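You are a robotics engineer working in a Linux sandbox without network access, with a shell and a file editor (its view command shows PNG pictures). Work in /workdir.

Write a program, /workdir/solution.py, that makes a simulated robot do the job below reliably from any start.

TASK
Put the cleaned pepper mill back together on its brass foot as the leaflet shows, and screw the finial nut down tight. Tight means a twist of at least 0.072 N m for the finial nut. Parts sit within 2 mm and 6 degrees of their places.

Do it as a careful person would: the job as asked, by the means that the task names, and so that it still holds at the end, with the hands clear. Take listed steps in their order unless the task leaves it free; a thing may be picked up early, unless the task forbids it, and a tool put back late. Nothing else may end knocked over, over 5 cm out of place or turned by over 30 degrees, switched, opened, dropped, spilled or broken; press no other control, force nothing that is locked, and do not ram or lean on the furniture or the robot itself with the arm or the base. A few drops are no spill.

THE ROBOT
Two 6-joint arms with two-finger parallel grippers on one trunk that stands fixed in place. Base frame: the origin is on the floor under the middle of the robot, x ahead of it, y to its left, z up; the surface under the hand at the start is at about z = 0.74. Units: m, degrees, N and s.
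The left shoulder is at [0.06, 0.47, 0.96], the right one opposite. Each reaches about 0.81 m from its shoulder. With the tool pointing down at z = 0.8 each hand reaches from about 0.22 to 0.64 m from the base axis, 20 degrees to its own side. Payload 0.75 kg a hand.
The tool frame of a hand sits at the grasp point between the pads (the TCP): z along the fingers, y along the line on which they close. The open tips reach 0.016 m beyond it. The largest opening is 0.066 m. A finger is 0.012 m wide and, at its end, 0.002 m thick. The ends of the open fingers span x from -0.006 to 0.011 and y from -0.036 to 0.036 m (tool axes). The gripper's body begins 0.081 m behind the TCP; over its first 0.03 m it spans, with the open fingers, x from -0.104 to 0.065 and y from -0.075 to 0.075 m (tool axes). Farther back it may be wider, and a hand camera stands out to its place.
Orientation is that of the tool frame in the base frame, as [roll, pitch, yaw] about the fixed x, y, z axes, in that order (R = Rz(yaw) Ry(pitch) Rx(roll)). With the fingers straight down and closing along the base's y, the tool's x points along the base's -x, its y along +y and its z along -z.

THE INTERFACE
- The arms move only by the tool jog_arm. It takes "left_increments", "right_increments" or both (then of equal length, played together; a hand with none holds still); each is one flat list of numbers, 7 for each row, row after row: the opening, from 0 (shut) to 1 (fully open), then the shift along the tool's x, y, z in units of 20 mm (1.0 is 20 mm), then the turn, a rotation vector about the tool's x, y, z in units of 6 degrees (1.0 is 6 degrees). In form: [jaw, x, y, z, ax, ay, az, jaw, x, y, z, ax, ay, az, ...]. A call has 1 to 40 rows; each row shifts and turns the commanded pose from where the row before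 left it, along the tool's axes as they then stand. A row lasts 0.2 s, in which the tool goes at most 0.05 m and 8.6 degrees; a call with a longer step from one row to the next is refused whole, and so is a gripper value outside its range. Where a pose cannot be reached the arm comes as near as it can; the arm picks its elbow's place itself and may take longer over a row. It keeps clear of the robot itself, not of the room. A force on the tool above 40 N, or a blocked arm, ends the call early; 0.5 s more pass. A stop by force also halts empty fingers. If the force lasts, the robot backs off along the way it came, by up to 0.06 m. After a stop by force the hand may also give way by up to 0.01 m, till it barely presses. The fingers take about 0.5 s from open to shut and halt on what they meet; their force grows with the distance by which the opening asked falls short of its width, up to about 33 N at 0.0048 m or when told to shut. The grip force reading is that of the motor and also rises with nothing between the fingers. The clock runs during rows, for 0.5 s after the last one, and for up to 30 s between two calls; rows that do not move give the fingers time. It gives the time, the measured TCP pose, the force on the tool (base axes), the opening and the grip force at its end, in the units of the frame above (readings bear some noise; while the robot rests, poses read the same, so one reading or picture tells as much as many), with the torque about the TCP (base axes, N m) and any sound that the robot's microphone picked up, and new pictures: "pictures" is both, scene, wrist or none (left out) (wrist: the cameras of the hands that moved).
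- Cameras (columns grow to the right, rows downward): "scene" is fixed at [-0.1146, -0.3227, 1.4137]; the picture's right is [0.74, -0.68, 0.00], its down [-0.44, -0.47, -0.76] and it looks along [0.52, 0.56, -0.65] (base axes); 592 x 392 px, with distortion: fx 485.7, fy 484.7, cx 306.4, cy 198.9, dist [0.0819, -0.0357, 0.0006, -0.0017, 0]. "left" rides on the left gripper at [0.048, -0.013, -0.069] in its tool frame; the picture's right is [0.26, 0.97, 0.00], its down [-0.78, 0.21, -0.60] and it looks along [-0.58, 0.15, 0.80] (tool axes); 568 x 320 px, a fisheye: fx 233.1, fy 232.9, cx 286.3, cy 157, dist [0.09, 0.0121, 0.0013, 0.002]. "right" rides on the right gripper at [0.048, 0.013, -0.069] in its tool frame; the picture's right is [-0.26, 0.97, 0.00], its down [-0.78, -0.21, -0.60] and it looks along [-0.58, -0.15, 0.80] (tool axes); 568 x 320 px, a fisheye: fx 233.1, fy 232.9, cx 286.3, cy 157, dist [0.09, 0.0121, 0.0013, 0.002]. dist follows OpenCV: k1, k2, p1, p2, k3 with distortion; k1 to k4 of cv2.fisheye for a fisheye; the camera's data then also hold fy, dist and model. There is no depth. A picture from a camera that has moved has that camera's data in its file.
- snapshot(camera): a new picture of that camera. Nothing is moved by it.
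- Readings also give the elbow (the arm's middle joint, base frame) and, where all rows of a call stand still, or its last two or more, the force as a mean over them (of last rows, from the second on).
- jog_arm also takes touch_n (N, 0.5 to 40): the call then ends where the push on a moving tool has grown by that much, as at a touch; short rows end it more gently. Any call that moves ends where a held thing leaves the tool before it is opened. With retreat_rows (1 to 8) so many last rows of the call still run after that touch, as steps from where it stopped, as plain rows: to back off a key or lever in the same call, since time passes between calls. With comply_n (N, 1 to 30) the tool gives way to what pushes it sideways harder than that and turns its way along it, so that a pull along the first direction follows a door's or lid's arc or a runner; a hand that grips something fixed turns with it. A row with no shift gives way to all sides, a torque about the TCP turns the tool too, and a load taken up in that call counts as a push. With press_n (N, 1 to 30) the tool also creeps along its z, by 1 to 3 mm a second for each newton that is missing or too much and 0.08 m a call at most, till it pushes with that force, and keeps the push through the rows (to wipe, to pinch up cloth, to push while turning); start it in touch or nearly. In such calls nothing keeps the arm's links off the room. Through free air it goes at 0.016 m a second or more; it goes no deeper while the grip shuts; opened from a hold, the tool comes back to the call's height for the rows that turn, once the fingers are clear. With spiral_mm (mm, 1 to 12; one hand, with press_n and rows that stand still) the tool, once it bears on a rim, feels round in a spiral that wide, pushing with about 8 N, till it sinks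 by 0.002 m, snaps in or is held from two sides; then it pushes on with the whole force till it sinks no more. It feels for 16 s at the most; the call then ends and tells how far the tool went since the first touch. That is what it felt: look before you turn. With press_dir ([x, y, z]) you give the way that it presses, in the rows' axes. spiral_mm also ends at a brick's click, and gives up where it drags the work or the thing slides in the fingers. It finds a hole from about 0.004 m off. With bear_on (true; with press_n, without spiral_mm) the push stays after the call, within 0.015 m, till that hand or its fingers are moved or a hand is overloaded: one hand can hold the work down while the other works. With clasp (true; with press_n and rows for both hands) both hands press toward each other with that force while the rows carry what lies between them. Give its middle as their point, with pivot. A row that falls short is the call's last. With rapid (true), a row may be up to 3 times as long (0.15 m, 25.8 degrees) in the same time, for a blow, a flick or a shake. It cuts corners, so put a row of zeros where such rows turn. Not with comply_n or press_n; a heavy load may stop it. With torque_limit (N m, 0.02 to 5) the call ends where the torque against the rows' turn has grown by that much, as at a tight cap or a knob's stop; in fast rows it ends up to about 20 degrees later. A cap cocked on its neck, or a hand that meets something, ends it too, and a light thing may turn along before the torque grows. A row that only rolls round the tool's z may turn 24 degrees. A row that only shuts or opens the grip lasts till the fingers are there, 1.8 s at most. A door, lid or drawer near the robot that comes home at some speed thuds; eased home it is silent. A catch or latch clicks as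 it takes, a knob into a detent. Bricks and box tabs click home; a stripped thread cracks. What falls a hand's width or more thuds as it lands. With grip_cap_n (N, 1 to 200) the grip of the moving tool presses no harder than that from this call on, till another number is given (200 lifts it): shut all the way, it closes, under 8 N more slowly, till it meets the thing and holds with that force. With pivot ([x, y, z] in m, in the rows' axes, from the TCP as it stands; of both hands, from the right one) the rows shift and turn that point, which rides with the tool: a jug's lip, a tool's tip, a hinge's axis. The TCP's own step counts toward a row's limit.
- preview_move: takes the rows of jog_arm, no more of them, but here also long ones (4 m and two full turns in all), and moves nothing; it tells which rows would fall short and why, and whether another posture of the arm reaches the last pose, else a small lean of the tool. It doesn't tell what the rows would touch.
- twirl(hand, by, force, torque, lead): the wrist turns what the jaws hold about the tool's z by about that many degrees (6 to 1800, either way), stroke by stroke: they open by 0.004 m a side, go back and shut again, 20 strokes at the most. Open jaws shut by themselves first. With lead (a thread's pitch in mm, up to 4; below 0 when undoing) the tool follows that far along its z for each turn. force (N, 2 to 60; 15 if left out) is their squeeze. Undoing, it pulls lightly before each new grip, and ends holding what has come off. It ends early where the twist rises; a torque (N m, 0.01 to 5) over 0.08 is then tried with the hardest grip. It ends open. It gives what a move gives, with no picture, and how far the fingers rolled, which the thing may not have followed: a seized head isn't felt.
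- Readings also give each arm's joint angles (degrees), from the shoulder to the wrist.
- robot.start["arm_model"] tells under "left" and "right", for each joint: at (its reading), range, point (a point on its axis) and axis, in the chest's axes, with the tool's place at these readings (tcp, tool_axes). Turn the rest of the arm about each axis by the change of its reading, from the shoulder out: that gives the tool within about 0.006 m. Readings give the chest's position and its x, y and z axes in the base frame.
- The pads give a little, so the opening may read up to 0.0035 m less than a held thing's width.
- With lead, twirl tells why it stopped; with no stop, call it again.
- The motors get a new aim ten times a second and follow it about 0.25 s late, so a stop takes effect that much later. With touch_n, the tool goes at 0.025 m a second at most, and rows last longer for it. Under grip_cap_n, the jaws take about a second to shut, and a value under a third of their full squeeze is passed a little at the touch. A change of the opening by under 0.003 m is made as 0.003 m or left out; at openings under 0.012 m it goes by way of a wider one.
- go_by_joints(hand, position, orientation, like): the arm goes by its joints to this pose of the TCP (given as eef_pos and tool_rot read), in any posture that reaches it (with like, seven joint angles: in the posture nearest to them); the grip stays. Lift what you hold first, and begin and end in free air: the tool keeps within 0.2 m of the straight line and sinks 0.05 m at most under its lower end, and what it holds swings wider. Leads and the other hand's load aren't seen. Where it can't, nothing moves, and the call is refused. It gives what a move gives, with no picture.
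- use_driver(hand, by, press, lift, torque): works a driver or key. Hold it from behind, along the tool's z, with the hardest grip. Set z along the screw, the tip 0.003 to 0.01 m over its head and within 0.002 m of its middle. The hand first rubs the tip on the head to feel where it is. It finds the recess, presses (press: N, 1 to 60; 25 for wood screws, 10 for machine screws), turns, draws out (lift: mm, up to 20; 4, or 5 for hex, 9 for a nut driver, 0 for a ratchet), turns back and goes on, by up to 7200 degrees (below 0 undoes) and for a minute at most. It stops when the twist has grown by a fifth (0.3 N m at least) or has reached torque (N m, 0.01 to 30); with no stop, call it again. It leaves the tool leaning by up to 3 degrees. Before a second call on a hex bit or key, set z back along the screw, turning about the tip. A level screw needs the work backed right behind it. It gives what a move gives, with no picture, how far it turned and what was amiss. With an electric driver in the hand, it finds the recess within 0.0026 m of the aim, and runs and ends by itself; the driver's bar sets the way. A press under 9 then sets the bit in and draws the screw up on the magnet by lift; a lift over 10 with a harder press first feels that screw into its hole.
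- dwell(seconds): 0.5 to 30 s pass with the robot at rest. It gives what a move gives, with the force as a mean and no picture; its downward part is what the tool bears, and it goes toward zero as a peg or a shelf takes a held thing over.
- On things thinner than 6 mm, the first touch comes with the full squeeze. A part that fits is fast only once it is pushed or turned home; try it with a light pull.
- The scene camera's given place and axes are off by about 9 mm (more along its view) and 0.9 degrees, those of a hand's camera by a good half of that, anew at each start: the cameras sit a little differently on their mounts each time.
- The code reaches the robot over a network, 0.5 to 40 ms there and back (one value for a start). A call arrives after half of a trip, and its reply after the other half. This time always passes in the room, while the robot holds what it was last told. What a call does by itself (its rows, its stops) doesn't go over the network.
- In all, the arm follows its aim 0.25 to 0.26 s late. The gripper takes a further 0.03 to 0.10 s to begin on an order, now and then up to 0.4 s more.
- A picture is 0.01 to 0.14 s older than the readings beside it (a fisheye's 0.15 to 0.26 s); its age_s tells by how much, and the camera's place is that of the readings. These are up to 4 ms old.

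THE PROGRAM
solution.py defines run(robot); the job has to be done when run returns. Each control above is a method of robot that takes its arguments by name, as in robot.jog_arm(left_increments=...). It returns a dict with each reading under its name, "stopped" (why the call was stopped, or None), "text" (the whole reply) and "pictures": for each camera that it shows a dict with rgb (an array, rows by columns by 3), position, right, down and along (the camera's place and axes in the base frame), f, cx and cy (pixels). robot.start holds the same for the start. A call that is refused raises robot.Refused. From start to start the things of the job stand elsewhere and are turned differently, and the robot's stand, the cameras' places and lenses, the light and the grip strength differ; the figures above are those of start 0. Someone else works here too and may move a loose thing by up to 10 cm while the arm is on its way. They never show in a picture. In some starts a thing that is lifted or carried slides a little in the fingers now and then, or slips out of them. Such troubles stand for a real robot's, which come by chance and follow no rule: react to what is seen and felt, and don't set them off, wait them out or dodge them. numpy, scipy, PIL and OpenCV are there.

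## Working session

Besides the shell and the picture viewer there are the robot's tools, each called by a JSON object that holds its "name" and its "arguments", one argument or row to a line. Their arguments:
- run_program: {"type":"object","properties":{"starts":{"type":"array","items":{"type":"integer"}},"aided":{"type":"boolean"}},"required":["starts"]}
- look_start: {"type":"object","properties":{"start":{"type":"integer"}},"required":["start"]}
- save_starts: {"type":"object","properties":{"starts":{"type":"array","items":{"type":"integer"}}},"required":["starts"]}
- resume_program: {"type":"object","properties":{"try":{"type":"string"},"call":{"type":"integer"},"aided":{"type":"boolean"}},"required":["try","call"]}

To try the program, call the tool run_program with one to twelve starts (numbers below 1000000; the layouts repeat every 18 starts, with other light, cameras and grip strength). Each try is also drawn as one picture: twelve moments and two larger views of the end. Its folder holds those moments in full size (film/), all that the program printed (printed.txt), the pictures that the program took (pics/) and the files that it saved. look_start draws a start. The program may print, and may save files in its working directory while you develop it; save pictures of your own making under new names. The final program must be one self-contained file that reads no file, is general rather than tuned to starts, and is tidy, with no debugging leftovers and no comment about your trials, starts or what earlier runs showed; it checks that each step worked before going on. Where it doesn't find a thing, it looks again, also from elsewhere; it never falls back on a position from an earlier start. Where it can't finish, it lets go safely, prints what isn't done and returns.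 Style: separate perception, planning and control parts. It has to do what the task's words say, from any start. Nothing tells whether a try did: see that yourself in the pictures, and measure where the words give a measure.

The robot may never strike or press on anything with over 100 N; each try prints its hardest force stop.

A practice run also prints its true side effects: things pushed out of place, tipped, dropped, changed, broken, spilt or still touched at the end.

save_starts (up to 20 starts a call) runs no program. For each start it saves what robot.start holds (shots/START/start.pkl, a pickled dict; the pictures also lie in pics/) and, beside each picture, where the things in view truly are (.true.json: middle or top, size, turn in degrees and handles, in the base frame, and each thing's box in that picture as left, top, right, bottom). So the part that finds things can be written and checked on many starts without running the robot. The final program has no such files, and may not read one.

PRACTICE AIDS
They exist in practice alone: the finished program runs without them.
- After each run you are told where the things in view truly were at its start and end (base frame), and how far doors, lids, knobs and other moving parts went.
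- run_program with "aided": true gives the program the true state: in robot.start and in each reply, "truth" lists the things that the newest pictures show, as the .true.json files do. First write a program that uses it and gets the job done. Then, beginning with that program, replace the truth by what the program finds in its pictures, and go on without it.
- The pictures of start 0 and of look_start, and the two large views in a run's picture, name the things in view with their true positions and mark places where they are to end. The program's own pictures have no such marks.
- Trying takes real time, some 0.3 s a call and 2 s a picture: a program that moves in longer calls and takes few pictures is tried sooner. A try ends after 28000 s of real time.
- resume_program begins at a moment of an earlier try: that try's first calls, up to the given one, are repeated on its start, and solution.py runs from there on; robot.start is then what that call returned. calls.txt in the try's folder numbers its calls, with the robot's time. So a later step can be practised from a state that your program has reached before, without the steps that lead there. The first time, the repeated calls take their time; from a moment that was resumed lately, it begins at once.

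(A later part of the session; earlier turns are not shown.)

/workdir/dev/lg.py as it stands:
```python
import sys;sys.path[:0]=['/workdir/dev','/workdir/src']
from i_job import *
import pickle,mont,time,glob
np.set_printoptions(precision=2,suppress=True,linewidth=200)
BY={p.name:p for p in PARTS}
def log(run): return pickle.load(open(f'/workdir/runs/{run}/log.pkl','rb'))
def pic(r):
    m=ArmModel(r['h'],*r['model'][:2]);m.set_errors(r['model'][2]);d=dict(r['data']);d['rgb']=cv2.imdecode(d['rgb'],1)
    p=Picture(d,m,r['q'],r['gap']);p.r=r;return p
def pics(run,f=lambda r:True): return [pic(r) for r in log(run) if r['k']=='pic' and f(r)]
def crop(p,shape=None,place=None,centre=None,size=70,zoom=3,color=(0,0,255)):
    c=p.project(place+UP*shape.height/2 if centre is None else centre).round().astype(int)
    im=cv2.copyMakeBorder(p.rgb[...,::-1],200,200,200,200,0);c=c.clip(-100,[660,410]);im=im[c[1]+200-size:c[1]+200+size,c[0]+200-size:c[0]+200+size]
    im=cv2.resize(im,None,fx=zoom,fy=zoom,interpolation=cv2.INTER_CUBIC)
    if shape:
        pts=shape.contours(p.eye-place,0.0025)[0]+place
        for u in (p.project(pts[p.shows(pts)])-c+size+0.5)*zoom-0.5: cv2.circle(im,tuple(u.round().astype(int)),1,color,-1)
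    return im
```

View /workdir/v/a.png

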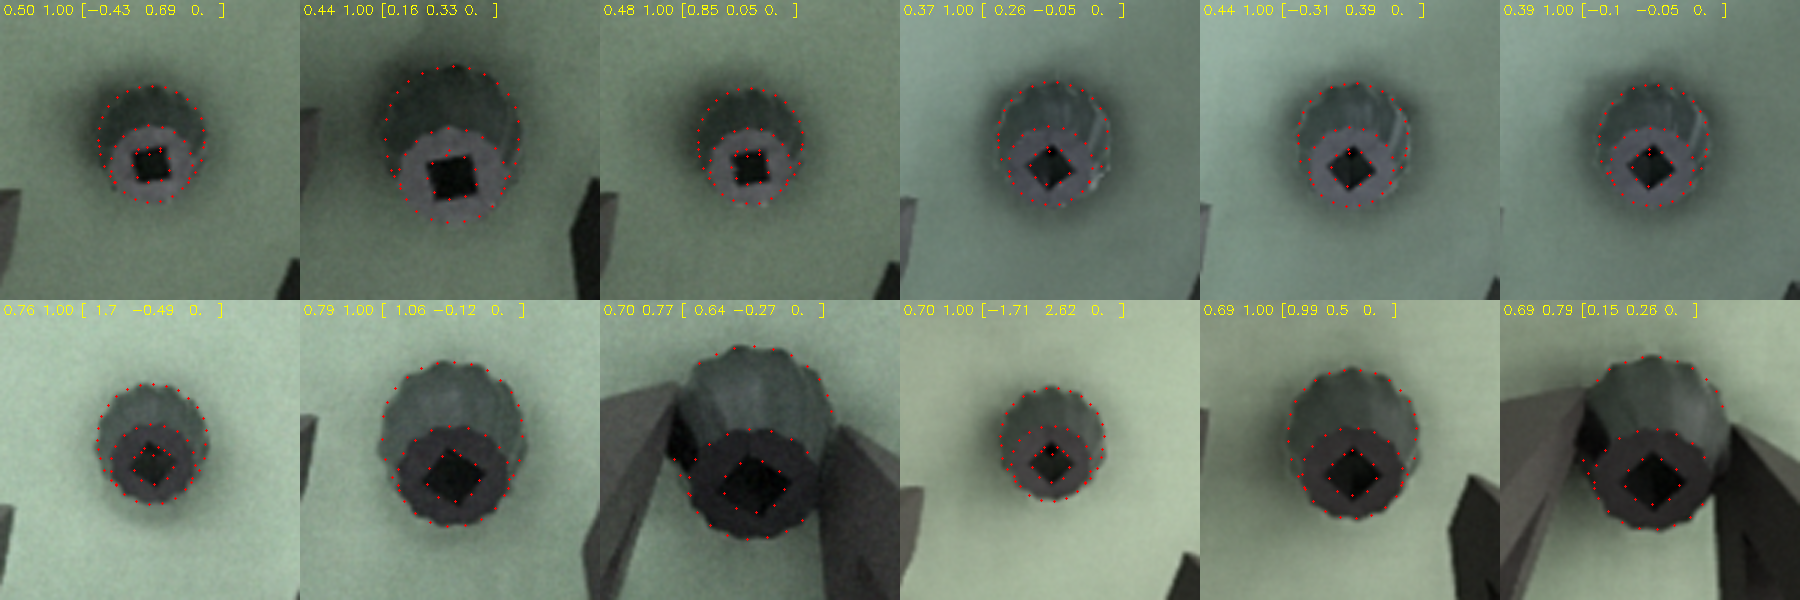

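```bash
cd /workdir; cat > dev/a2.py <<'E'
from lg import *
run=sys.argv[1];t0,t1=float(sys.argv[2]),float(sys.argv[3])
for r in log(run):
    if t0<=r['t']<=t1:
        if r['k']=='move':
            sag,F=Arm.lag(r['q']);p,a=r['pose'];b=p+a@r['spot'] if r['held'] else p+a[:,2]*0.016
            print('%.1f'%r['t'],r['w'].replace('fit/','').replace('go/','',1)[-34:].ljust(34),np.round((b-[0,0,TABLE])*1e3,1),'band',np.round((r['aim']-r['q']-sag)/F,1),'gap %.1f'%(r['gap']*1e3),'tilt %.1f'%(math.acos(-a[2,2])/DEG),'f',np.round(r['f']),'tz',r['tq'][2])
        else:
            print('%.1f'%r['t'],'PIC',[(n,t['centre'],t['yaw'],t['tilt']) for n,t in r['truth'].items() if n in sys.argv[4:]])
E
python dev/a2.py 020_start14 474 562 "finial nut" "mill foot" | cut -c1-190
```

```text
477.8 fetch/take/go                      [453.3 435.   52.5] band [ 0.9  0.7 -0.2 -0.6  5.6  0.6] gap 38.9 tilt 0.3 f [ 2. -1.  3.] tz 0.02
477.8 PIC [('mill foot', [0.469, 0.139, 0.807], 108.0, 0), ('finial nut', [0.456, 0.432, 0.75], -141.0, 0)]
479.5 fetch/take/line                    [453.5 435.9  16.5] band [ 2.7  0.7 -0.4 -0.9  6.1 -0. ] gap 38.9 tilt 0.3 f [2. 1. 4.] tz 0.11
479.5 PIC [('mill foot', [0.469, 0.139, 0.807], 108.0, 0), ('finial nut', [0.456, 0.432, 0.75], -141.0, 0)]
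480.5 fetch/take/close_on/trim           [457.1 432.2  15.7] band [ 2.5  0.5 -0.5  0.9  6.  -0.4] gap 38.9 tilt 1.6 f [1. 0. 3.] tz 0.11
481.4 fetch/take/close_on/trim           [456.5 432.9  15.6] band [ 2.7  0.5 -0.5 -1.   5.5  1.8] gap 38.9 tilt 1.4 f [-1.  0.  2.] tz 0.05
482.8 fetch/take/close_on/sink           [455.8 432.2   3. ] band [ 2.6  0.3 -0.5 -0.3  5.  -0.4] gap 38.9 tilt 1.3 f [-2.  0.  3.] tz 0.09
483.7 fetch/take/close_on/sink           [454.5 432.5   3. ] band [ 2.5 -1.6 -0.7 -1.2  5.4  1.4] gap 38.9 tilt 1.0 f [ 4. -0. -5.] tz 0.09
484.6 fetch/take/close_on/sink           [454.1 432.5   3.2] band [ 2.5 -1.6 -0.7 -1.6  4.1  1.2] gap 38.9 tilt 1.0 f [ 1.  0. -5.] tz 0.12
485.5 fetch/take/close_on/sink           [454.3 432.4   3.4] band [ 2.5 -1.6 -0.6 -1.7  3.6  1.2] gap 38.9 tilt 1.0 f [ 1.  2. -5.] tz 0.1
486.7 recover/open                       [455.9 432.5   5.2] band [ 2.4 -1.2 -0.7 -0.8  5.5  1.2] gap 50.9 tilt 1.3 f [ 4. -0. -5.] tz 0.14
491.4 recover/line                       [452.5 432.  201.9] band [ 2.2 -0.2 -3.1 -1.5  7.7  3. ] gap 50.9 tilt 1.6 f [-0.  1. -6.] tz -0.08
494.3 fetch/take/go                      [453.8 433.7  55.7] band [ 0.9  1.   0.8  1.6 -0.2 -0.5] gap 38.6 tilt 0.3 f [1. 1. 4.] tz -0.09
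494.3 PIC [('mill foot', [0.469, 0.139, 0.807], 108.0, 0), ('finial nut', [0.456, 0.432, 0.75], -141.0, 0)]
496.0 fetch/take/line                    [453.6 433.1  19.5] band [ 1.   1.2  0.1  2.2  1.6 -2. ] gap 38.6 tilt 0.2 f [2. 1. 3.] tz 0.08
496.0 PIC [('mill foot', [0.469, 0.139, 0.807], 108.0, 0), ('finial nut', [0.456, 0.432, 0.75], -141.0, 0)]
497.6 fetch/take/close_on/sink           [452.6 432.7   4.6] band [ 0.6  0.8  0.6  1.7 -1.3 -2.1] gap 38.6 tilt 0.1 f [-1. -1.  3.] tz 0.08
498.6 fetch/take/close_on/trim           [454.4 432.6   4.6] band [ 0.9  0.8  0.6 -2.9 -0.9  2.3] gap 38.6 tilt 0.5 f [1. 0. 2.] tz -0.06
500.5 fetch/take/close_on/grip           [454.6 433.3   4.1] band [0.6 0.7 0.5 0.3 0.5 0.8] gap 20.9 tilt 0.7 f [-0.  1.  4.] tz -0.1
500.5 PIC [('mill foot', [0.469, 0.139, 0.807], 108.0, 0), ('finial nut', [0.456, 0.433, 0.75], -141.0, 0)]
502.4 fetch/take/line                    [453.  433.6  49.2] band [ 0.7 -1.3 -0.7  0.6  0.7 -0.9] gap 20.9 tilt 0.6 f [-1.  0. -7.] tz 0.17
508.6 thread/go                          [460.9 148.5 154.2] band [ 0.9  0.7  1.2 -0.1 -0.1  0.7] gap 20.9 tilt 0.1 f [ 2. -1.  4.] tz -0.12
508.6 PIC [('mill foot', [0.469, 0.139, 0.807], 108.0, 0), ('finial nut', [0.462, 0.148, 0.904], -15.0, 1)]
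509.8 thread/line                        [466.4 140.7 151. ] band [ 0.9  0.8 -0.9  0.1  0.5  0.6] gap 20.9 tilt 0.2 f [-12.  10.  -3.] tz -0.1
509.8 PIC [('mill foot', [0.469, 0.139, 0.807], 108.0, 0), ('finial nut', [0.468, 0.14, 0.901], -15.0, 1)]
511.1 thread/sink                        [466.1 140.5 136.4] band [ 1.   0.7  0.9  1.1 -1.   0.7] gap 20.9 tilt 0.3 f [-1.  1.  2.] tz -0.07
512.0 thread/trim                        [466.1 140.5 136.2] band [ 1.   0.7  0.8  1.4 -2.   0.7] gap 20.9 tilt 0.3 f [-0.  2.  1.] tz -0.05
513.0 thread/trim                        [465.8 140.3 135.4] band [ 0.8  0.6  0.8  1.6 -2.2  0.5] gap 20.9 tilt 0.4 f [-5.  4.  1.] tz -0.12
513.9 thread/trim                        [465.7 140.3 135.3] band [ 0.8  0.6  0.8  1.6 -2.2  0.5] gap 20.9 tilt 0.4 f [-3.  3.  1.] tz -0.08
514.8 thread/trim                        [465.7 140.3 135.2] band [ 0.8  0.6  0.7  1.6 -2.5  0.5] gap 20.9 tilt 0.4 f [-4.  3.  2.] tz -0.1
516.1 thread/sink                        [467.2 139.1 127.9] band [0.8 1.2 0.9 1.6 0.6 0.5] gap 20.9 tilt 0.2 f [ 7. -4. 10.] tz -0.12
517.3 thread/sink                        [467.5 138.8 127.1] band [ 0.8  1.5  1.4  1.5 -1.6  0.4] gap 20.9 tilt 0.5 f [ 6. -5. 13.] tz -0.13
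519.8 thread/wiggle                      [467.1 139.2 126.6] band [ 0.8  1.6  1.1 -1.2  3.8  2. ] gap 20.9 tilt 0.5 f [1. 0. 9.] tz -0.17
521.3 screw/push                         [466.9 139.1 125.9] band [-0.2  2.   1.2  0.4  2.2 -0.2] gap 20.9 tilt 0.6 f [ 6. -6. 13.] tz 0.04
523.9 screw                              [465.  140.5 125.2] band [ 0.3  1.9  1.2 -0.8  4.  -0.8] gap 20.9 tilt 0.8 f [-3.  2.  8.] tz 0.15
526.4 screw                              [466.3 142.  124.4] band [-0.2  1.8  1.1 -0.9  3.9 -1.6] gap 20.4 tilt 0.6 f [ 3. -3.  9.] tz 0.16
528.9 screw                              [467.5 139.6 123.7] band [-0.3  1.6  1.5  0.1  1.9 -2. ] gap 20.4 tilt 0.3 f [ 1. -2. 10.] tz 0.17
529.8 screw/relax                        [467.5 139.6 123.9] band [ 0.   0.   0.  -0.  -0.2  0.7] gap 20.4 tilt 0.3 f [-2.  3. -3.] tz -0.04
530.9 screw/open                         [467.4 139.7 124. ] band [ 0.   0.1 -0.1 -0.  -0.1  0.7] gap 34.3 tilt 0.3 f [-3.  2. -2.] tz 0.02
534.9 screw                              [465.5 140.7 128.5] band [-0.1  0.   0.1  0.4 -1.2  0.2] gap 34.3 tilt 0.3 f [-3.  4. -2.] tz -0.12
534.9 PIC [('mill foot', [0.468, 0.139, 0.807], 107.0, 0), ('finial nut', [0.468, 0.139, 0.877], 16.0, 0)]
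535.8 screw/line                         [466.  139.8 140.7] band [ 0.1 -0.8 -1.2  0.3  2.1  1.5] gap 34.3 tilt 0.3 f [ 4. -2. -4.] tz -0.15
537.0 screw/close_on/sink                [465.2 140.7 131.2] band [ 0.   1.2 -0.4 -0.9  3.8  0.6] gap 34.3 tilt 0.3 f [ 2. -0.  4.] tz -0.12
537.9 screw/close_on/sink                [466.4 139.6 134.7] band [-0.  -1.1 -0.2 -0.7 -0.9  0.2] gap 34.3 tilt 0.5 f [-1.  0. -4.] tz -0.12
538.8 screw/close_on/trim                [466.6 140.1 136.5] band [ 0.  -0.9 -0.  -0.   1.3  0.6] gap 34.3 tilt 0.6 f [ 4. -3. -4.] tz -0.01
539.7 screw/close_on/trim                [465.1 140.9 136.9] band [ 0.  -0.8 -0.2  1.   0.1  0.3] gap 34.3 tilt 0.2 f [-3.  2. -5.] tz 0.02
540.6 screw/close_on/trim                [466.  140.5 137.6] band [ 0.  -0.9  0.3  1.4 -2.8  0.2] gap 34.3 tilt 0.4 f [-4.  3. -2.] tz 0.02
542.2 screw/close_on/grip                [466.8 139.7 138. ] band [ 0.1 -0.8  0.1  1.1 -0.1  0.3] gap 20.2 tilt 0.8 f [ 6. -6.  0.] tz -0.03
543.7 screw/push                         [466.5 140.1 137.7] band [ 0.1  1.8  2.  -0.2 -1.4  0.1] gap 20.2 tilt 0.5 f [ 1. -1. 12.] tz 0.05
546.2 screw                              [466.5 140.  137.4] band [-0.   1.9  1.5  0.2  0.8 -2.2] gap 20.2 tilt 0.7 f [-1.  1. 10.] tz 0.15
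548.7 screw                              [466.3 139.9 137.3] band [ 0.   1.9  1.4 -0.4  0.8 -3.1] gap 20.2 tilt 0.7 f [-1.  0. 11.] tz 0.15
551.3 screw                              [466.3 140.  137. ] band [ 0.1  1.9  1.4 -0.6  0.9 -2.5] gap 20.2 tilt 0.7 f [-1.  1. 11.] tz 0.16
552.2 screw/relax                        [466.3 140.  137.2] band [ 0.   0.   0.  -0.  -0.2  0. ] gap 20.2 tilt 0.7 f [0. 0. 0.] tz -0.06
553.3 screw/open                         [466.3 140.  137.4] band [ 0.   0.   0.1 -0.  -0.4  0. ] gap 34.3 tilt 0.7 f [-0.  1. -1.] tz 0.0
557.2 screw                              [465.3 140.7 138. ] band [ 0.   0.1  0.  -0.2 -2.5  0.9] gap 34.3 tilt 0.4 f [-8.  6. -3.] tz -0.19
557.2 PIC [('mill foot', [0.468, 0.139, 0.807], 107.0, 0), ('finial nut', [0.468, 0.139, 0.877], 54.0, 0)]
558.2 screw/line                         [465.2 140.7 139. ] band [-0.1  1.2 -1.4 -0.   1.9  0.8] gap 34.3 tilt 0.1 f [-12.   9.  -1.] tz -0.16
559.4 screw/close_on/sink                [465.8 140.8 131.4] band [ 0.1  0.7  1.4  0.2 -1.8  0.2] gap 34.3 tilt 0.0 f [ 2. -2.  3.] tz -0.16
560.9 screw/close_on/grip                [466.  140.9 131.2] band [ 0.   0.7  1.3  0.9 -1.3 -0.6] gap 20.6 tilt 0.1 f [1. 0. 5.] tz -0.11
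```

```bash
cd /workdir; ls; ls dev; wc -l src/*; ls runs | tail -20
```

```text
dev
pics
runs
shots
solution.py
src
start0
v
__pycache__
a1.py
a2.py
build.py
cam.py
dry.py
e_arm.py
ex.py
ex2.py
lg.py
lib0.py
lib1.py
mont.py
plot.py
shapes0.py
survey0.py
sv.py
t1.py
t2.py
t3.py
t4.py
t5.py
t6.py
t7.py
t8.py
t9.py
u1.py
u2.py
u3.py
u4.py
u5.py
u6.py
u7.py
u8.py
u9.py
w1.py
w2.py
w3.py
w4.py
w5.py
w6.py
w7.py
w8.py
w9.py
wrap.py
x1.py
x2.py
y1.py
y2.py
y3.py
y4.py
y5.py
y6.py
y7.py
y8.py
y9.py
z1.py
z2.py
z3.py
      0 src/__pycache__
    146 src/a_geometry.py
    100 src/b_parts.py
    172 src/c_pictures.py
     88 src/d_measure.py
     80 src/e_calibration.py
    103 src/f_scene.py
    242 src/g_planning.py
    160 src/h_arm.py
    306 src/i_job.py
   1397 total
007_start13
008_start13
009_start13
010_start13
011_start13
012_start13
013_start13
014_start13
015_start13
016_start13
017_start13
017_start2
018_start13
019_start13
019_start2
019_start5
020_start0
020_start11
020_start13
020_start14wc: src/__pycache__: Is a directory
```

```bash
cd /workdir; cat src/a_geometry.py src/b_parts.py src/c_pictures.py
```

```text
import functools
import itertools
import math
from dataclasses import dataclass

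import cv2
import numpy as np
from scipy.optimize import least_squares
from scipy.spatial.transform import Rotation

# =====================================================================
# Geometry and kinematics (metres and radians unless a name says otherwise)
# =====================================================================

MM = 1e-3
DEG = math.pi / 180
UP = np.array([0.0, 0.0, 1.0])
DOWN = np.diag([-1.0, 1.0, -1.0])   # tool axes with the fingers straight down
TABLE = 0.74
HANDS = ("left", "right")

SHOULDER = {"left": np.array([0.06, 0.47, 0.96]), "right": np.array([0.06, -0.47, 0.96])}
UPPER_ARM = np.array([0.0596, 0.0, 0.3])
FOREARM = 0.3
WRIST_TO_TCP = 0.1998
JOINT_LOW = np.array([-175, -104, 2, -175, -105, -175]) * DEG
JOINT_HIGH = np.array([175, 70, 178, 175, 126, 175]) * DEG


def rot_x(a):
    c, s = math.cos(a), math.sin(a)
    return np.array([[1, 0, 0], [0, c, -s], [0, s, c]])


def rot_y(a):
    c, s = math.cos(a), math.sin(a)
    return np.array([[c, 0, s], [0, 1, 0], [-s, 0, c]])


def rot_z(a):
    c, s = math.cos(a), math.sin(a)
    return np.array([[c, -s, 0], [s, c, 0], [0, 0, 1]])


def rotation(vector):
    return cv2.Rodrigues(np.asarray(vector, float))[0]


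def rotation_vector(matrix):
    return Rotation.from_matrix(matrix).as_rotvec()


def wrap(angle, period=2 * math.pi):
    return (angle + period / 2) % period - period / 2


def norm(vector):
    return float(np.linalg.norm(vector))


def at_height(point, z):
    return np.array([point[0], point[1], z])


def tool_axes(yaw, tilt=0.0):
    """Fingers down and closing level, the camera's side turned away from `yaw`, the fingers swung toward it by `tilt`."""
    return rot_z(yaw) @ rot_y(-tilt) @ DOWN


def yaw_and_tilt(axes):
    yaw = math.atan2(-axes[0, 1], axes[1, 1])
    return yaw, math.atan2(axes[0, 2] * math.cos(yaw) + axes[1, 2] * math.sin(yaw), -axes[2, 2])


class Trouble(Exception):
    """A step did not go as planned."""


def forward(hand, q):
    """Tool pose of the nominal arm at joint angles q."""
    waist = rot_z(-q[0])
    forearm = waist @ rot_y(q[1] + q[2])
    axes = forearm @ rot_z(-q[3]) @ rot_y(q[4]) @ rot_z(-q[5])
    elbow = SHOULDER[hand] + waist @ rot_y(q[1]) @ UPPER_ARM
    return elbow + FOREARM * forearm[:, 2] + WRIST_TO_TCP * axes[:, 2], axes


def inverse(hand, point, axes):
    """Joint angles of the nominal arm (elbow up, wrist bent down); None beyond its reach."""
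    w = point - WRIST_TO_TCP * axes[:, 2] - SHOULDER[hand]
    upper, reach = norm(UPPER_ARM), norm(w)
    cosine = (reach ** 2 - upper ** 2 - FOREARM ** 2) / (2 * upper * FOREARM)
    if abs(cosine) >= 1:
        return None
    bend, crank = math.acos(cosine), math.atan2(UPPER_ARM[0], UPPER_ARM[2])
    lead = math.atan2(FOREARM * math.sin(bend), upper + FOREARM * cosine)
    q0, q1, q2 = -math.atan2(w[1], w[0]), math.atan2(math.hypot(w[0], w[1]), w[2]) - lead - crank, bend + crank
    m = (rot_z(-q0) @ rot_y(q1 + q2)).T @ axes
    return np.array([q0, q1, q2, -math.atan2(m[1, 2], m[0, 2]), math.acos(np.clip(m[2, 2], -1, 1)),
                     -math.atan2(m[2, 1], -m[2, 0])])


class ArmModel:
    """An arm's kinematics with the errors that calibration has found in it."""

    FINGERTIPS = np.array([0.005, 0.0, 0.012])
    # How large the errors may be: joint readings, place and lean of the base, turn and place of the camera.
    SPREAD = np.repeat([2.5 * DEG, 8 * MM, 0.5 * DEG, 0.3 * DEG, 0.4 * MM], [6, 3, 2, 3, 3])

    def __init__(self, hand, mount_at, mount_axes):
        self.hand, self.mount_at, self.mount_axes = hand, mount_at, mount_axes      # the camera's, in tool axes
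        self.set_errors(np.zeros(len(self.SPREAD)))

    def set_errors(self, errors):
        self.errors = errors
        self.offsets, self.shift, self.lean = errors[:6], errors[6:9], rotation([*errors[9:11], 0])
        turn = rotation(errors[11:14])
        self.camera_at = self.FINGERTIPS + turn @ (self.mount_at - self.FINGERTIPS) + errors[14:]
        self.camera_axes = turn @ self.mount_axes

    def tool(self, q):
        point, axes = forward(self.hand, q + self.offsets)
        base = SHOULDER[self.hand]
        return base + self.shift + self.lean @ (point - base), self.lean @ axes

    def camera(self, q):
        point, axes = self.tool(q)
        return point + axes @ self.camera_at, axes @ self.camera_axes

    def joints(self, point, axes, margin=1 * DEG):
        """Joint readings that put the tool at a pose; None if it is out of reach."""
        base = SHOULDER[self.hand]
        q = inverse(self.hand, base + self.lean.T @ (point - base - self.shift), self.lean.T @ axes)
        if q is None:
            return None
        q = q - self.offsets
        inside = (q > JOINT_LOW + margin).all() and (q < JOINT_HIGH - margin).all()
        return q if inside and q[2] > 16 * DEG + 3 * margin and q[4] > 12 * DEG else None

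    def polar(self, point):
        """Bearing and distance of a point from the shoulder, seen from above."""
        x, y, _ = point - SHOULDER[self.hand]
        return math.atan2(y, x), math.hypot(x, y)

    def from_polar(self, bearing, distance, z):
        return at_height(SHOULDER[self.hand][:2] + distance * np.array([math.cos(bearing), math.sin(bearing)]), z)
from a_geometry import *
# =====================================================================
# The parts of the mill
# =====================================================================

class Shape:
    """Solids of revolution on one axis, each given by its outline (radius, height), counterclockwise."""

    CELL = 0.1 * MM

    def __init__(self, *outlines):
        self.outlines = outlines
        self.radius, self.height = np.concatenate(outlines).max(0)
        solid = np.zeros((int(self.height / self.CELL) + 8, int(self.radius / self.CELL) + 8), np.uint8)
        for outline in outlines:
            cv2.fillPoly(solid, [np.round(outline / self.CELL).astype(np.int32)], 1)
        self.solid = cv2.erode(solid, np.ones((7, 7), np.uint8)) > 0

    def hides(self, points, eye):
        """Which points, in the shape's axes, it hides from an eye."""
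        reach = min(math.hypot(self.height, 2 * self.radius), 0.12)
        sight = (eye - points) / np.linalg.norm(eye - points, axis=1, keepdims=True)
        path = points[:, None] + sight[:, None] * np.arange(0.5 * MM, reach, 1.2 * MM)[:, None]
        rows = (path[..., 2] / self.CELL).astype(int)
        columns = (np.hypot(path[..., 0], path[..., 1]) / self.CELL).astype(int)
        inside = (rows >= 0) & (rows < self.solid.shape[0]) & (columns < self.solid.shape[1])
        return (self.solid[rows * inside, columns * inside] & inside).any(1)

    def contours(self, eye, spacing):
        """Points and directions of the rims and outlines that an eye sees."""
        away, heading = math.hypot(eye[0], eye[1]), math.atan2(eye[1], eye[0])
        points, directions = [], []
        for outline in self.outlines:
            sides = np.roll(outline, -1, 0) - outline
            normals = np.c_[sides[:, 1], -sides[:, 0]] / np.linalg.norm(sides, axis=1, keepdims=True)
            for (r, z), side, normal, before in zip(outline, sides, normals, np.roll(normals, 1, 0)):
                angles = np.linspace(0, 2 * math.pi, int(2 * math.pi * r / spacing), endpoint=False)
                faces = [n[0] * (away * np.cos(angles - heading) - r) + n[1] * (eye[2] - z) > 0 for n in (normal, before)]
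                angles = angles[faces[0] | faces[1] if normal @ before < 0.6 else faces[0] ^ faces[1]]
                points.append(np.c_[r * np.cos(angles), r * np.sin(angles), np.full(len(angles), z)])
                directions.append(np.c_[-np.sin(angles), np.cos(angles), np.zeros(len(angles))])
                graze = normal[0] * r - normal[1] * (eye[2] - z)
                if normal[0] > 0 and abs(graze) < normal[0] * away:
                    count = max(1, round(norm(side) * away / norm(eye) / spacing))
                    along = (r, z) + side * ((np.arange(count) + 0.5) / count)[:, None]
                    for angle in heading + math.acos(graze / (normal[0] * away)) * np.array([-1, 1]):
                        spread = np.array([[math.cos(angle), math.sin(angle), 0], [0, 0, 1]])
                        points.append(along @ spread)
                        directions.append(np.tile(side @ spread / norm(side), (count, 1)))
        points, directions = np.concatenate(points), np.concatenate(directions)
        seen = ~self.hides(points, eye)
        return points[seen], directions[seen]


class Part:
    """A part of the mill. The numbers are given in mm.

    seat: height of its underside over the table in the finished mill
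    grip: height of the fingers' ends over its underside when it is held
    width: the gripper's reading then
    """

    def __init__(self, name, material, seat, grip, width, outline, keyed=False):
        self.name, self.material, self.keyed = name, material, keyed
        self.seat, self.grip, self.width = seat * MM, grip * MM, width * MM
        self.outline = np.array(outline, float) * MM
        self.shape = Shape(self.outline)
        self.radius, self.height = self.shape.radius, self.shape.height


# How each material's logarithmic colour differs from the mat's (red over green, green over blue, light), and its spread.
MATERIALS = {"brass": ((0.14, 0.25, -0.25), (0.07, 0.11, 0.25)), "wood": ((0.2, 0.03, -0.8), (0.07, 0.04, 0.25)),
             "dark": ((0.025, -0.03, -0.53), (0.03, 0.03, 0.17)), "bright": ((0.085, -0.07, -0.03), (0.035, 0.03, 0.23))}

# In the leaflet's order.
PARTS = [
    Part("mill foot", "brass", 0, 98, 6,
         [(0, 0), (30, 0), (31.3, 7.5), (29, 12), (19, 12), (19, 17), (16.5, 17), (16.5, 12), (0, 12)]),
    Part("cone burr", "dark", 12, 5, 21.2, [(3.6, 0), (11, 0), (10.3, 7), (7.6, 17), (3.6, 17)], keyed=True),
    Part("ring burr", "dark", 12, 4.5, 31.1, [(12.7, 0), (15.8, 0), (15.8, 13.2), (12.6, 13.2), (11.6, 11.2)]),
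    Part("spring", "bright", 29, 5, 12.7, [(5.4, 0), (6.8, 0), (6.8, 15.3), (5.4, 15.3)]),
    Part("shaft guide", "bright", 45, 2.5, 36.1, [(4.6, 0), (18.5, 0), (18.5, 7.7), (4.6, 7.7)]),
    Part("tall barrel", "wood", 12, 35, 50.4,
         [(19.4, 0), (28.3, 0), (28, 18), (25, 41), (23, 42.5), (23, 47.3), (19.4, 47.3)]),
    Part("brass band", "brass", 54, 3.5, 52.7, [(22.9, 0), (25.4, 0), (26.4, 3.9), (26.3, 11.2), (22.9, 11.2)]),
    Part("short barrel", "wood", 60.5, 13, 54, [(13.7, 0), (23, 0), (23, 4), (24.8, 4), (26.9, 28.8), (13.7, 28.8)]),
    Part("drive plate", "bright", 90, 5, 16.7,
         [(3.6, 0), (19.5, 0), (19.5, 2), (8.7, 2), (8.8, 11.3), (3.6, 11.3)], keyed=True),
    Part("mill head", "wood", 91, 4.5, 55.3, [(4.5, 0), (27.8, 0), (28.5, 8), (27.3, 18), (23, 26), (13, 31), (4.5, 31.7)]),
    Part("finial nut", "brass", 123, 6, 21, [(0, 0), (9.2, 0), (9.2, 3), (10.6, 9.9), (10.6, 15.5), (3.6, 20), (0, 20)]),
]
FOOT, NUT = PARTS[0], PARTS[-1]
SHAFT_SQUARE, SHAFT_TOP = 121 * MM, 134 * MM        # heights at which the square shaft and its threaded tip end
SHAFT_TIP = Shape(np.array([(0, 0), (2.5, 0), (2.5, 12), (1.8, 13), (0, 13)]) * MM)


@functools.cache
def mill_shape(count):
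    """The mill with its first `count` parts in place."""
    return Shape(*[part.outline + [0, part.seat] for part in PARTS[:count]])
from b_parts import *
# =====================================================================
# Perception: pictures and what can be measured in one
# =====================================================================

WORK_AREA = np.array([[0.17, -0.40], [0.70, 0.58]])     # where on the table things are looked for
FINGER_END = 0.016                                      # tool z of the fingers' ends

# A finger in tool axes (mm, y from its pad outward): three edges that a hand's camera sees, and its hull.
FINGER_EDGES = np.array([[(1.4, 0, 15.2), (7.2, 0, 15.2)], [(9.8, 3.2, 12.3), (13.9, 12.0, -8.2)],
                         [(-10.3, 2.7, -11.9), (-1.6, 0.2, 12.2)]]) * MM
FINGER_HULL = np.array([(-0.6, 0, 15.2), (9.1, 0, 15.2), (9.2, 2, 15.2), (15.1, 14.5, -14), (19, 23, -30), (20, 45, -45),
                        (12, 75, -60), (-30, 60, -75), (-30, 7, -62), (-18.3, 4.9, -34), (24, 7, -50)]) * MM


def grid(*spans):
    return np.stack(np.meshgrid(*spans, indexing="ij"), -1).reshape(-1, len(spans))


def circle(count):
    angles = np.linspace(0, 2 * math.pi, count, endpoint=False)
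    return np.c_[np.cos(angles), np.sin(angles)]


def sample(image, pixels):
    """The image's values at pixels of any shape; zero outside it."""
    flat = pixels.reshape(-1, 2).astype(np.float32)
    padded = np.resize(flat, (len(flat) // 512 + 1, 512, 2))
    values = cv2.remap(image, padded, None, cv2.INTER_CUBIC)
    return values.reshape(-1, *image.shape[2:])[:len(flat)].reshape(*pixels.shape[:-1], *image.shape[2:])


def climb(score, start, steps, rounds=4):
    """The nearest peak of a score that rates many parameter vectors at once; the steps halve each round."""
    best, moves = np.array(start, float), grid(*[[0, -1, 1]] * len(start)) * steps
    for _ in range(rounds):
        for _ in range(8):
            values = score(best + moves)
            best = best + moves[values.argmax()]
            if values.argmax() == 0:
                break
        moves = moves / 2
    return best, float(values.max())


@dataclass
class Blob:
    pixel: np.ndarray
    pixels: float           # radius in the picture
    radius: float
    colour: np.ndarray      # as in MATERIALS


class Picture:
    """A picture of a hand's fisheye camera, with the readings of the arm that carries it."""

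    def __init__(self, data, model, q, gap):
        self.rgb, self.model, self.q, self.gap = data["rgb"], model, q, gap
        self.focal, self.middle = np.array([data["f"], data["fy"]]), np.array([data["cx"], data["cy"]])
        self.bend = np.r_[np.asarray(data["dist"])[::-1], 1.0]
        self.edge_maps = {}
        self.settle()

    def settle(self):
        """Take the camera's place from the arm's model as it now stands."""
        self.eye, self.axes = self.model.camera(self.q)
        self.tool = self.model.tool(self.q)

    def project(self, points):
        local = (points - self.eye) @ self.axes
        spread = np.hypot(local[..., 0], local[..., 1]) + 1e-12
        angle = np.arctan2(spread, local[..., 2])
        return local[..., :2] * (angle * np.polyval(self.bend, angle ** 2) / spread)[..., None] * self.focal + self.middle

    def rays(self, pixels):
        """Lines of sight in the camera's axes."""
        flat = (pixels - self.middle) / self.focal
        spread = np.hypot(flat[..., 0], flat[..., 1]) + 1e-12
        angles = np.linspace(0, 1.6, 800)
        angle = np.interp(spread, angles * np.polyval(self.bend, angles ** 2), angles)
        return np.concatenate([flat * (np.sin(angle) / spread)[..., None], np.cos(angle)[..., None]], -1)

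    def on_plane(self, pixels, z):
        rays = self.rays(pixels) @ self.axes.T
        return self.eye + rays * ((z - self.eye[2]) / np.minimum(rays[..., 2], -1e-3))[..., None]

    def pixel_size(self, point):
        return norm(point - self.eye) / self.focal[0]

    def from_tool(self, points):
        return self.tool[0] + points @ self.tool[1].T

    def finger(self, points, side):
        return self.from_tool((points + [0, self.gap / 2, 0]) * [1, side, 1])

    def clear(self):
        """Mask of the pixels that show neither a finger nor the lens's rim."""
        mask = np.zeros(self.rgb.shape[:2], np.uint8)
        cv2.circle(mask, tuple(int(v) for v in self.middle), int(1.2 * self.focal[0]), 1, -1)
        for side in (-1, 1):
            cv2.fillConvexPoly(mask, cv2.convexHull(self.project(self.finger(FINGER_HULL, side)).round().astype(np.int32)), 0)
        return cv2.erode(mask, np.ones((5, 5), np.uint8), borderValue=0)

    def shows(self, points):
        columns, rows = np.moveaxis(self.project(points).round().astype(int), -1, 0)
        return self.clear[rows.clip(0, self.clear.shape[0] - 1), columns.clip(0, self.clear.shape[1] - 1)] > 0

    def edge_map(self, blur):
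        """The colour gradient's outer product (xx, xy, yy) at each pixel."""
        if blur not in self.edge_maps:
            smooth = cv2.GaussianBlur(self.rgb.astype(np.float32), (0, 0), blur)
            dx, dy = (cv2.Scharr(smooth, -1, *order, scale=1 / 32) for order in ((1, 0), (0, 1)))
            self.edge_maps[blur] = np.dstack([(dx * dx).mean(2), (dx * dy).mean(2), (dy * dy).mean(2)])
        return self.edge_maps[blur]

    def normals(self, points, directions):
        along = self.project(points + directions * 1e-4) - self.project(points)
        return along[..., ::-1] * [1, -1] / (np.linalg.norm(along, axis=-1, keepdims=True) + 1e-12)

    def edge_strength(self, points, normals, blur=0.6):
        """How plainly an edge with the given normal shows at each point: about 0 for none, 1 for a clear one."""
        xx, xy, yy = np.moveaxis(sample(self.edge_map(blur), self.project(points)), -1, 0)
        across = xx * normals[:, 0] ** 2 + 2 * xy * normals[:, 0] * normals[:, 1] + yy * normals[:, 1] ** 2
        across = np.sqrt(np.maximum(2 * across - xx - yy, 0))
        return np.log1p(across / 6) / 1.5

    def tones(self):
        return np.log(cv2.GaussianBlur(self.rgb.astype(np.float32), (0, 0), 1.0) + 10)

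    def table(self):
        """For each pixel, the point of the table at which it looks."""
        rows, columns = self.rgb.shape[:2]
        return self.on_plane(grid(range(rows), range(columns))[:, ::-1], TABLE).reshape(rows, columns, 3)

    def mat(self):
        """Mask of the bare mat: wide, even areas that are green or, in glare, fade from green to white."""
        near = ((self.table[..., :2] > WORK_AREA[0] - 0.05) & (self.table[..., :2] < WORK_AREA[1] + 0.05)).all(2)
        near &= self.clear > 0
        over_red, over_blue, light = self.tones @ [-1, 1, 0], self.tones @ [0, 1, -1], self.tones[..., 1]
        green = near & (over_red + over_blue > 0.13) & (over_red > -0.03) & (over_blue > 0.03) & (light > 4)
        if green.sum() < 500:
            return green
        green = near & (over_red > np.median(over_red[green]) - 0.08) & (over_blue > 0.03) & (light > 4)
        slope = np.sqrt(self.edge_map(1.2)[..., 0] + self.edge_map(1.2)[..., 2])
        even = (slope < 1.5 + 2.5 * np.median(slope[green])) & (green | near & (light > 5.45) & (over_red > -0.02))
        count, labels = cv2.connectedComponents(even.astype(np.uint8), connectivity=4)
        areas = np.linalg.norm(self.table - self.eye, axis=2) ** 2 / self.focal[0] ** 2
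        total, greens = (np.bincount(labels[mask], areas[mask], count) for mask in (even, even & green))
        return ((total > 0.05 ** 2) & (greens > 0.15 * total))[labels] & even

    def blobs(self):
        """The patches that stand out from the bare mat."""
        inside = ((self.table[..., :2] > WORK_AREA[0]) & (self.table[..., :2] < WORK_AREA[1])).all(2)
        depth = cv2.distanceTransform((~self.mat & (self.clear > 0)).astype(np.uint8), cv2.DIST_L2, 5)
        depth = cv2.GaussianBlur(depth, (0, 0), 1.0)
        peaks = np.argwhere(inside & (depth > 3) & (depth >= cv2.dilate(depth, np.ones((7, 7)))))
        disc = grid(*[np.linspace(-1, 1, 17)] * 2)
        found = []
        for row, column in sorted(peaks, key=lambda peak: -depth[tuple(peak)]):
            pixel, radius = np.array([column, row], float), depth[row, column]
            ring = pixel + (1.35 * radius + 5) * circle(32)
            on_mat = sample(self.mat.astype(np.float32), ring) > 0.5
            if on_mat.mean() > 0.35 and all(norm(pixel - blob.pixel) > blob.pixels for blob in found):
                red, green, blue = (sample(self.tones, pixel + radius * disc[np.hypot(*disc.T) <= 1]).mean(0)
                                    - np.median(sample(self.tones, ring[on_mat]), axis=0))
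                size = radius * self.pixel_size(self.on_plane(pixel, TABLE + 0.01))
                found.append(Blob(pixel, radius, size, np.array([red - green, green - blue, green])))
        return found
```

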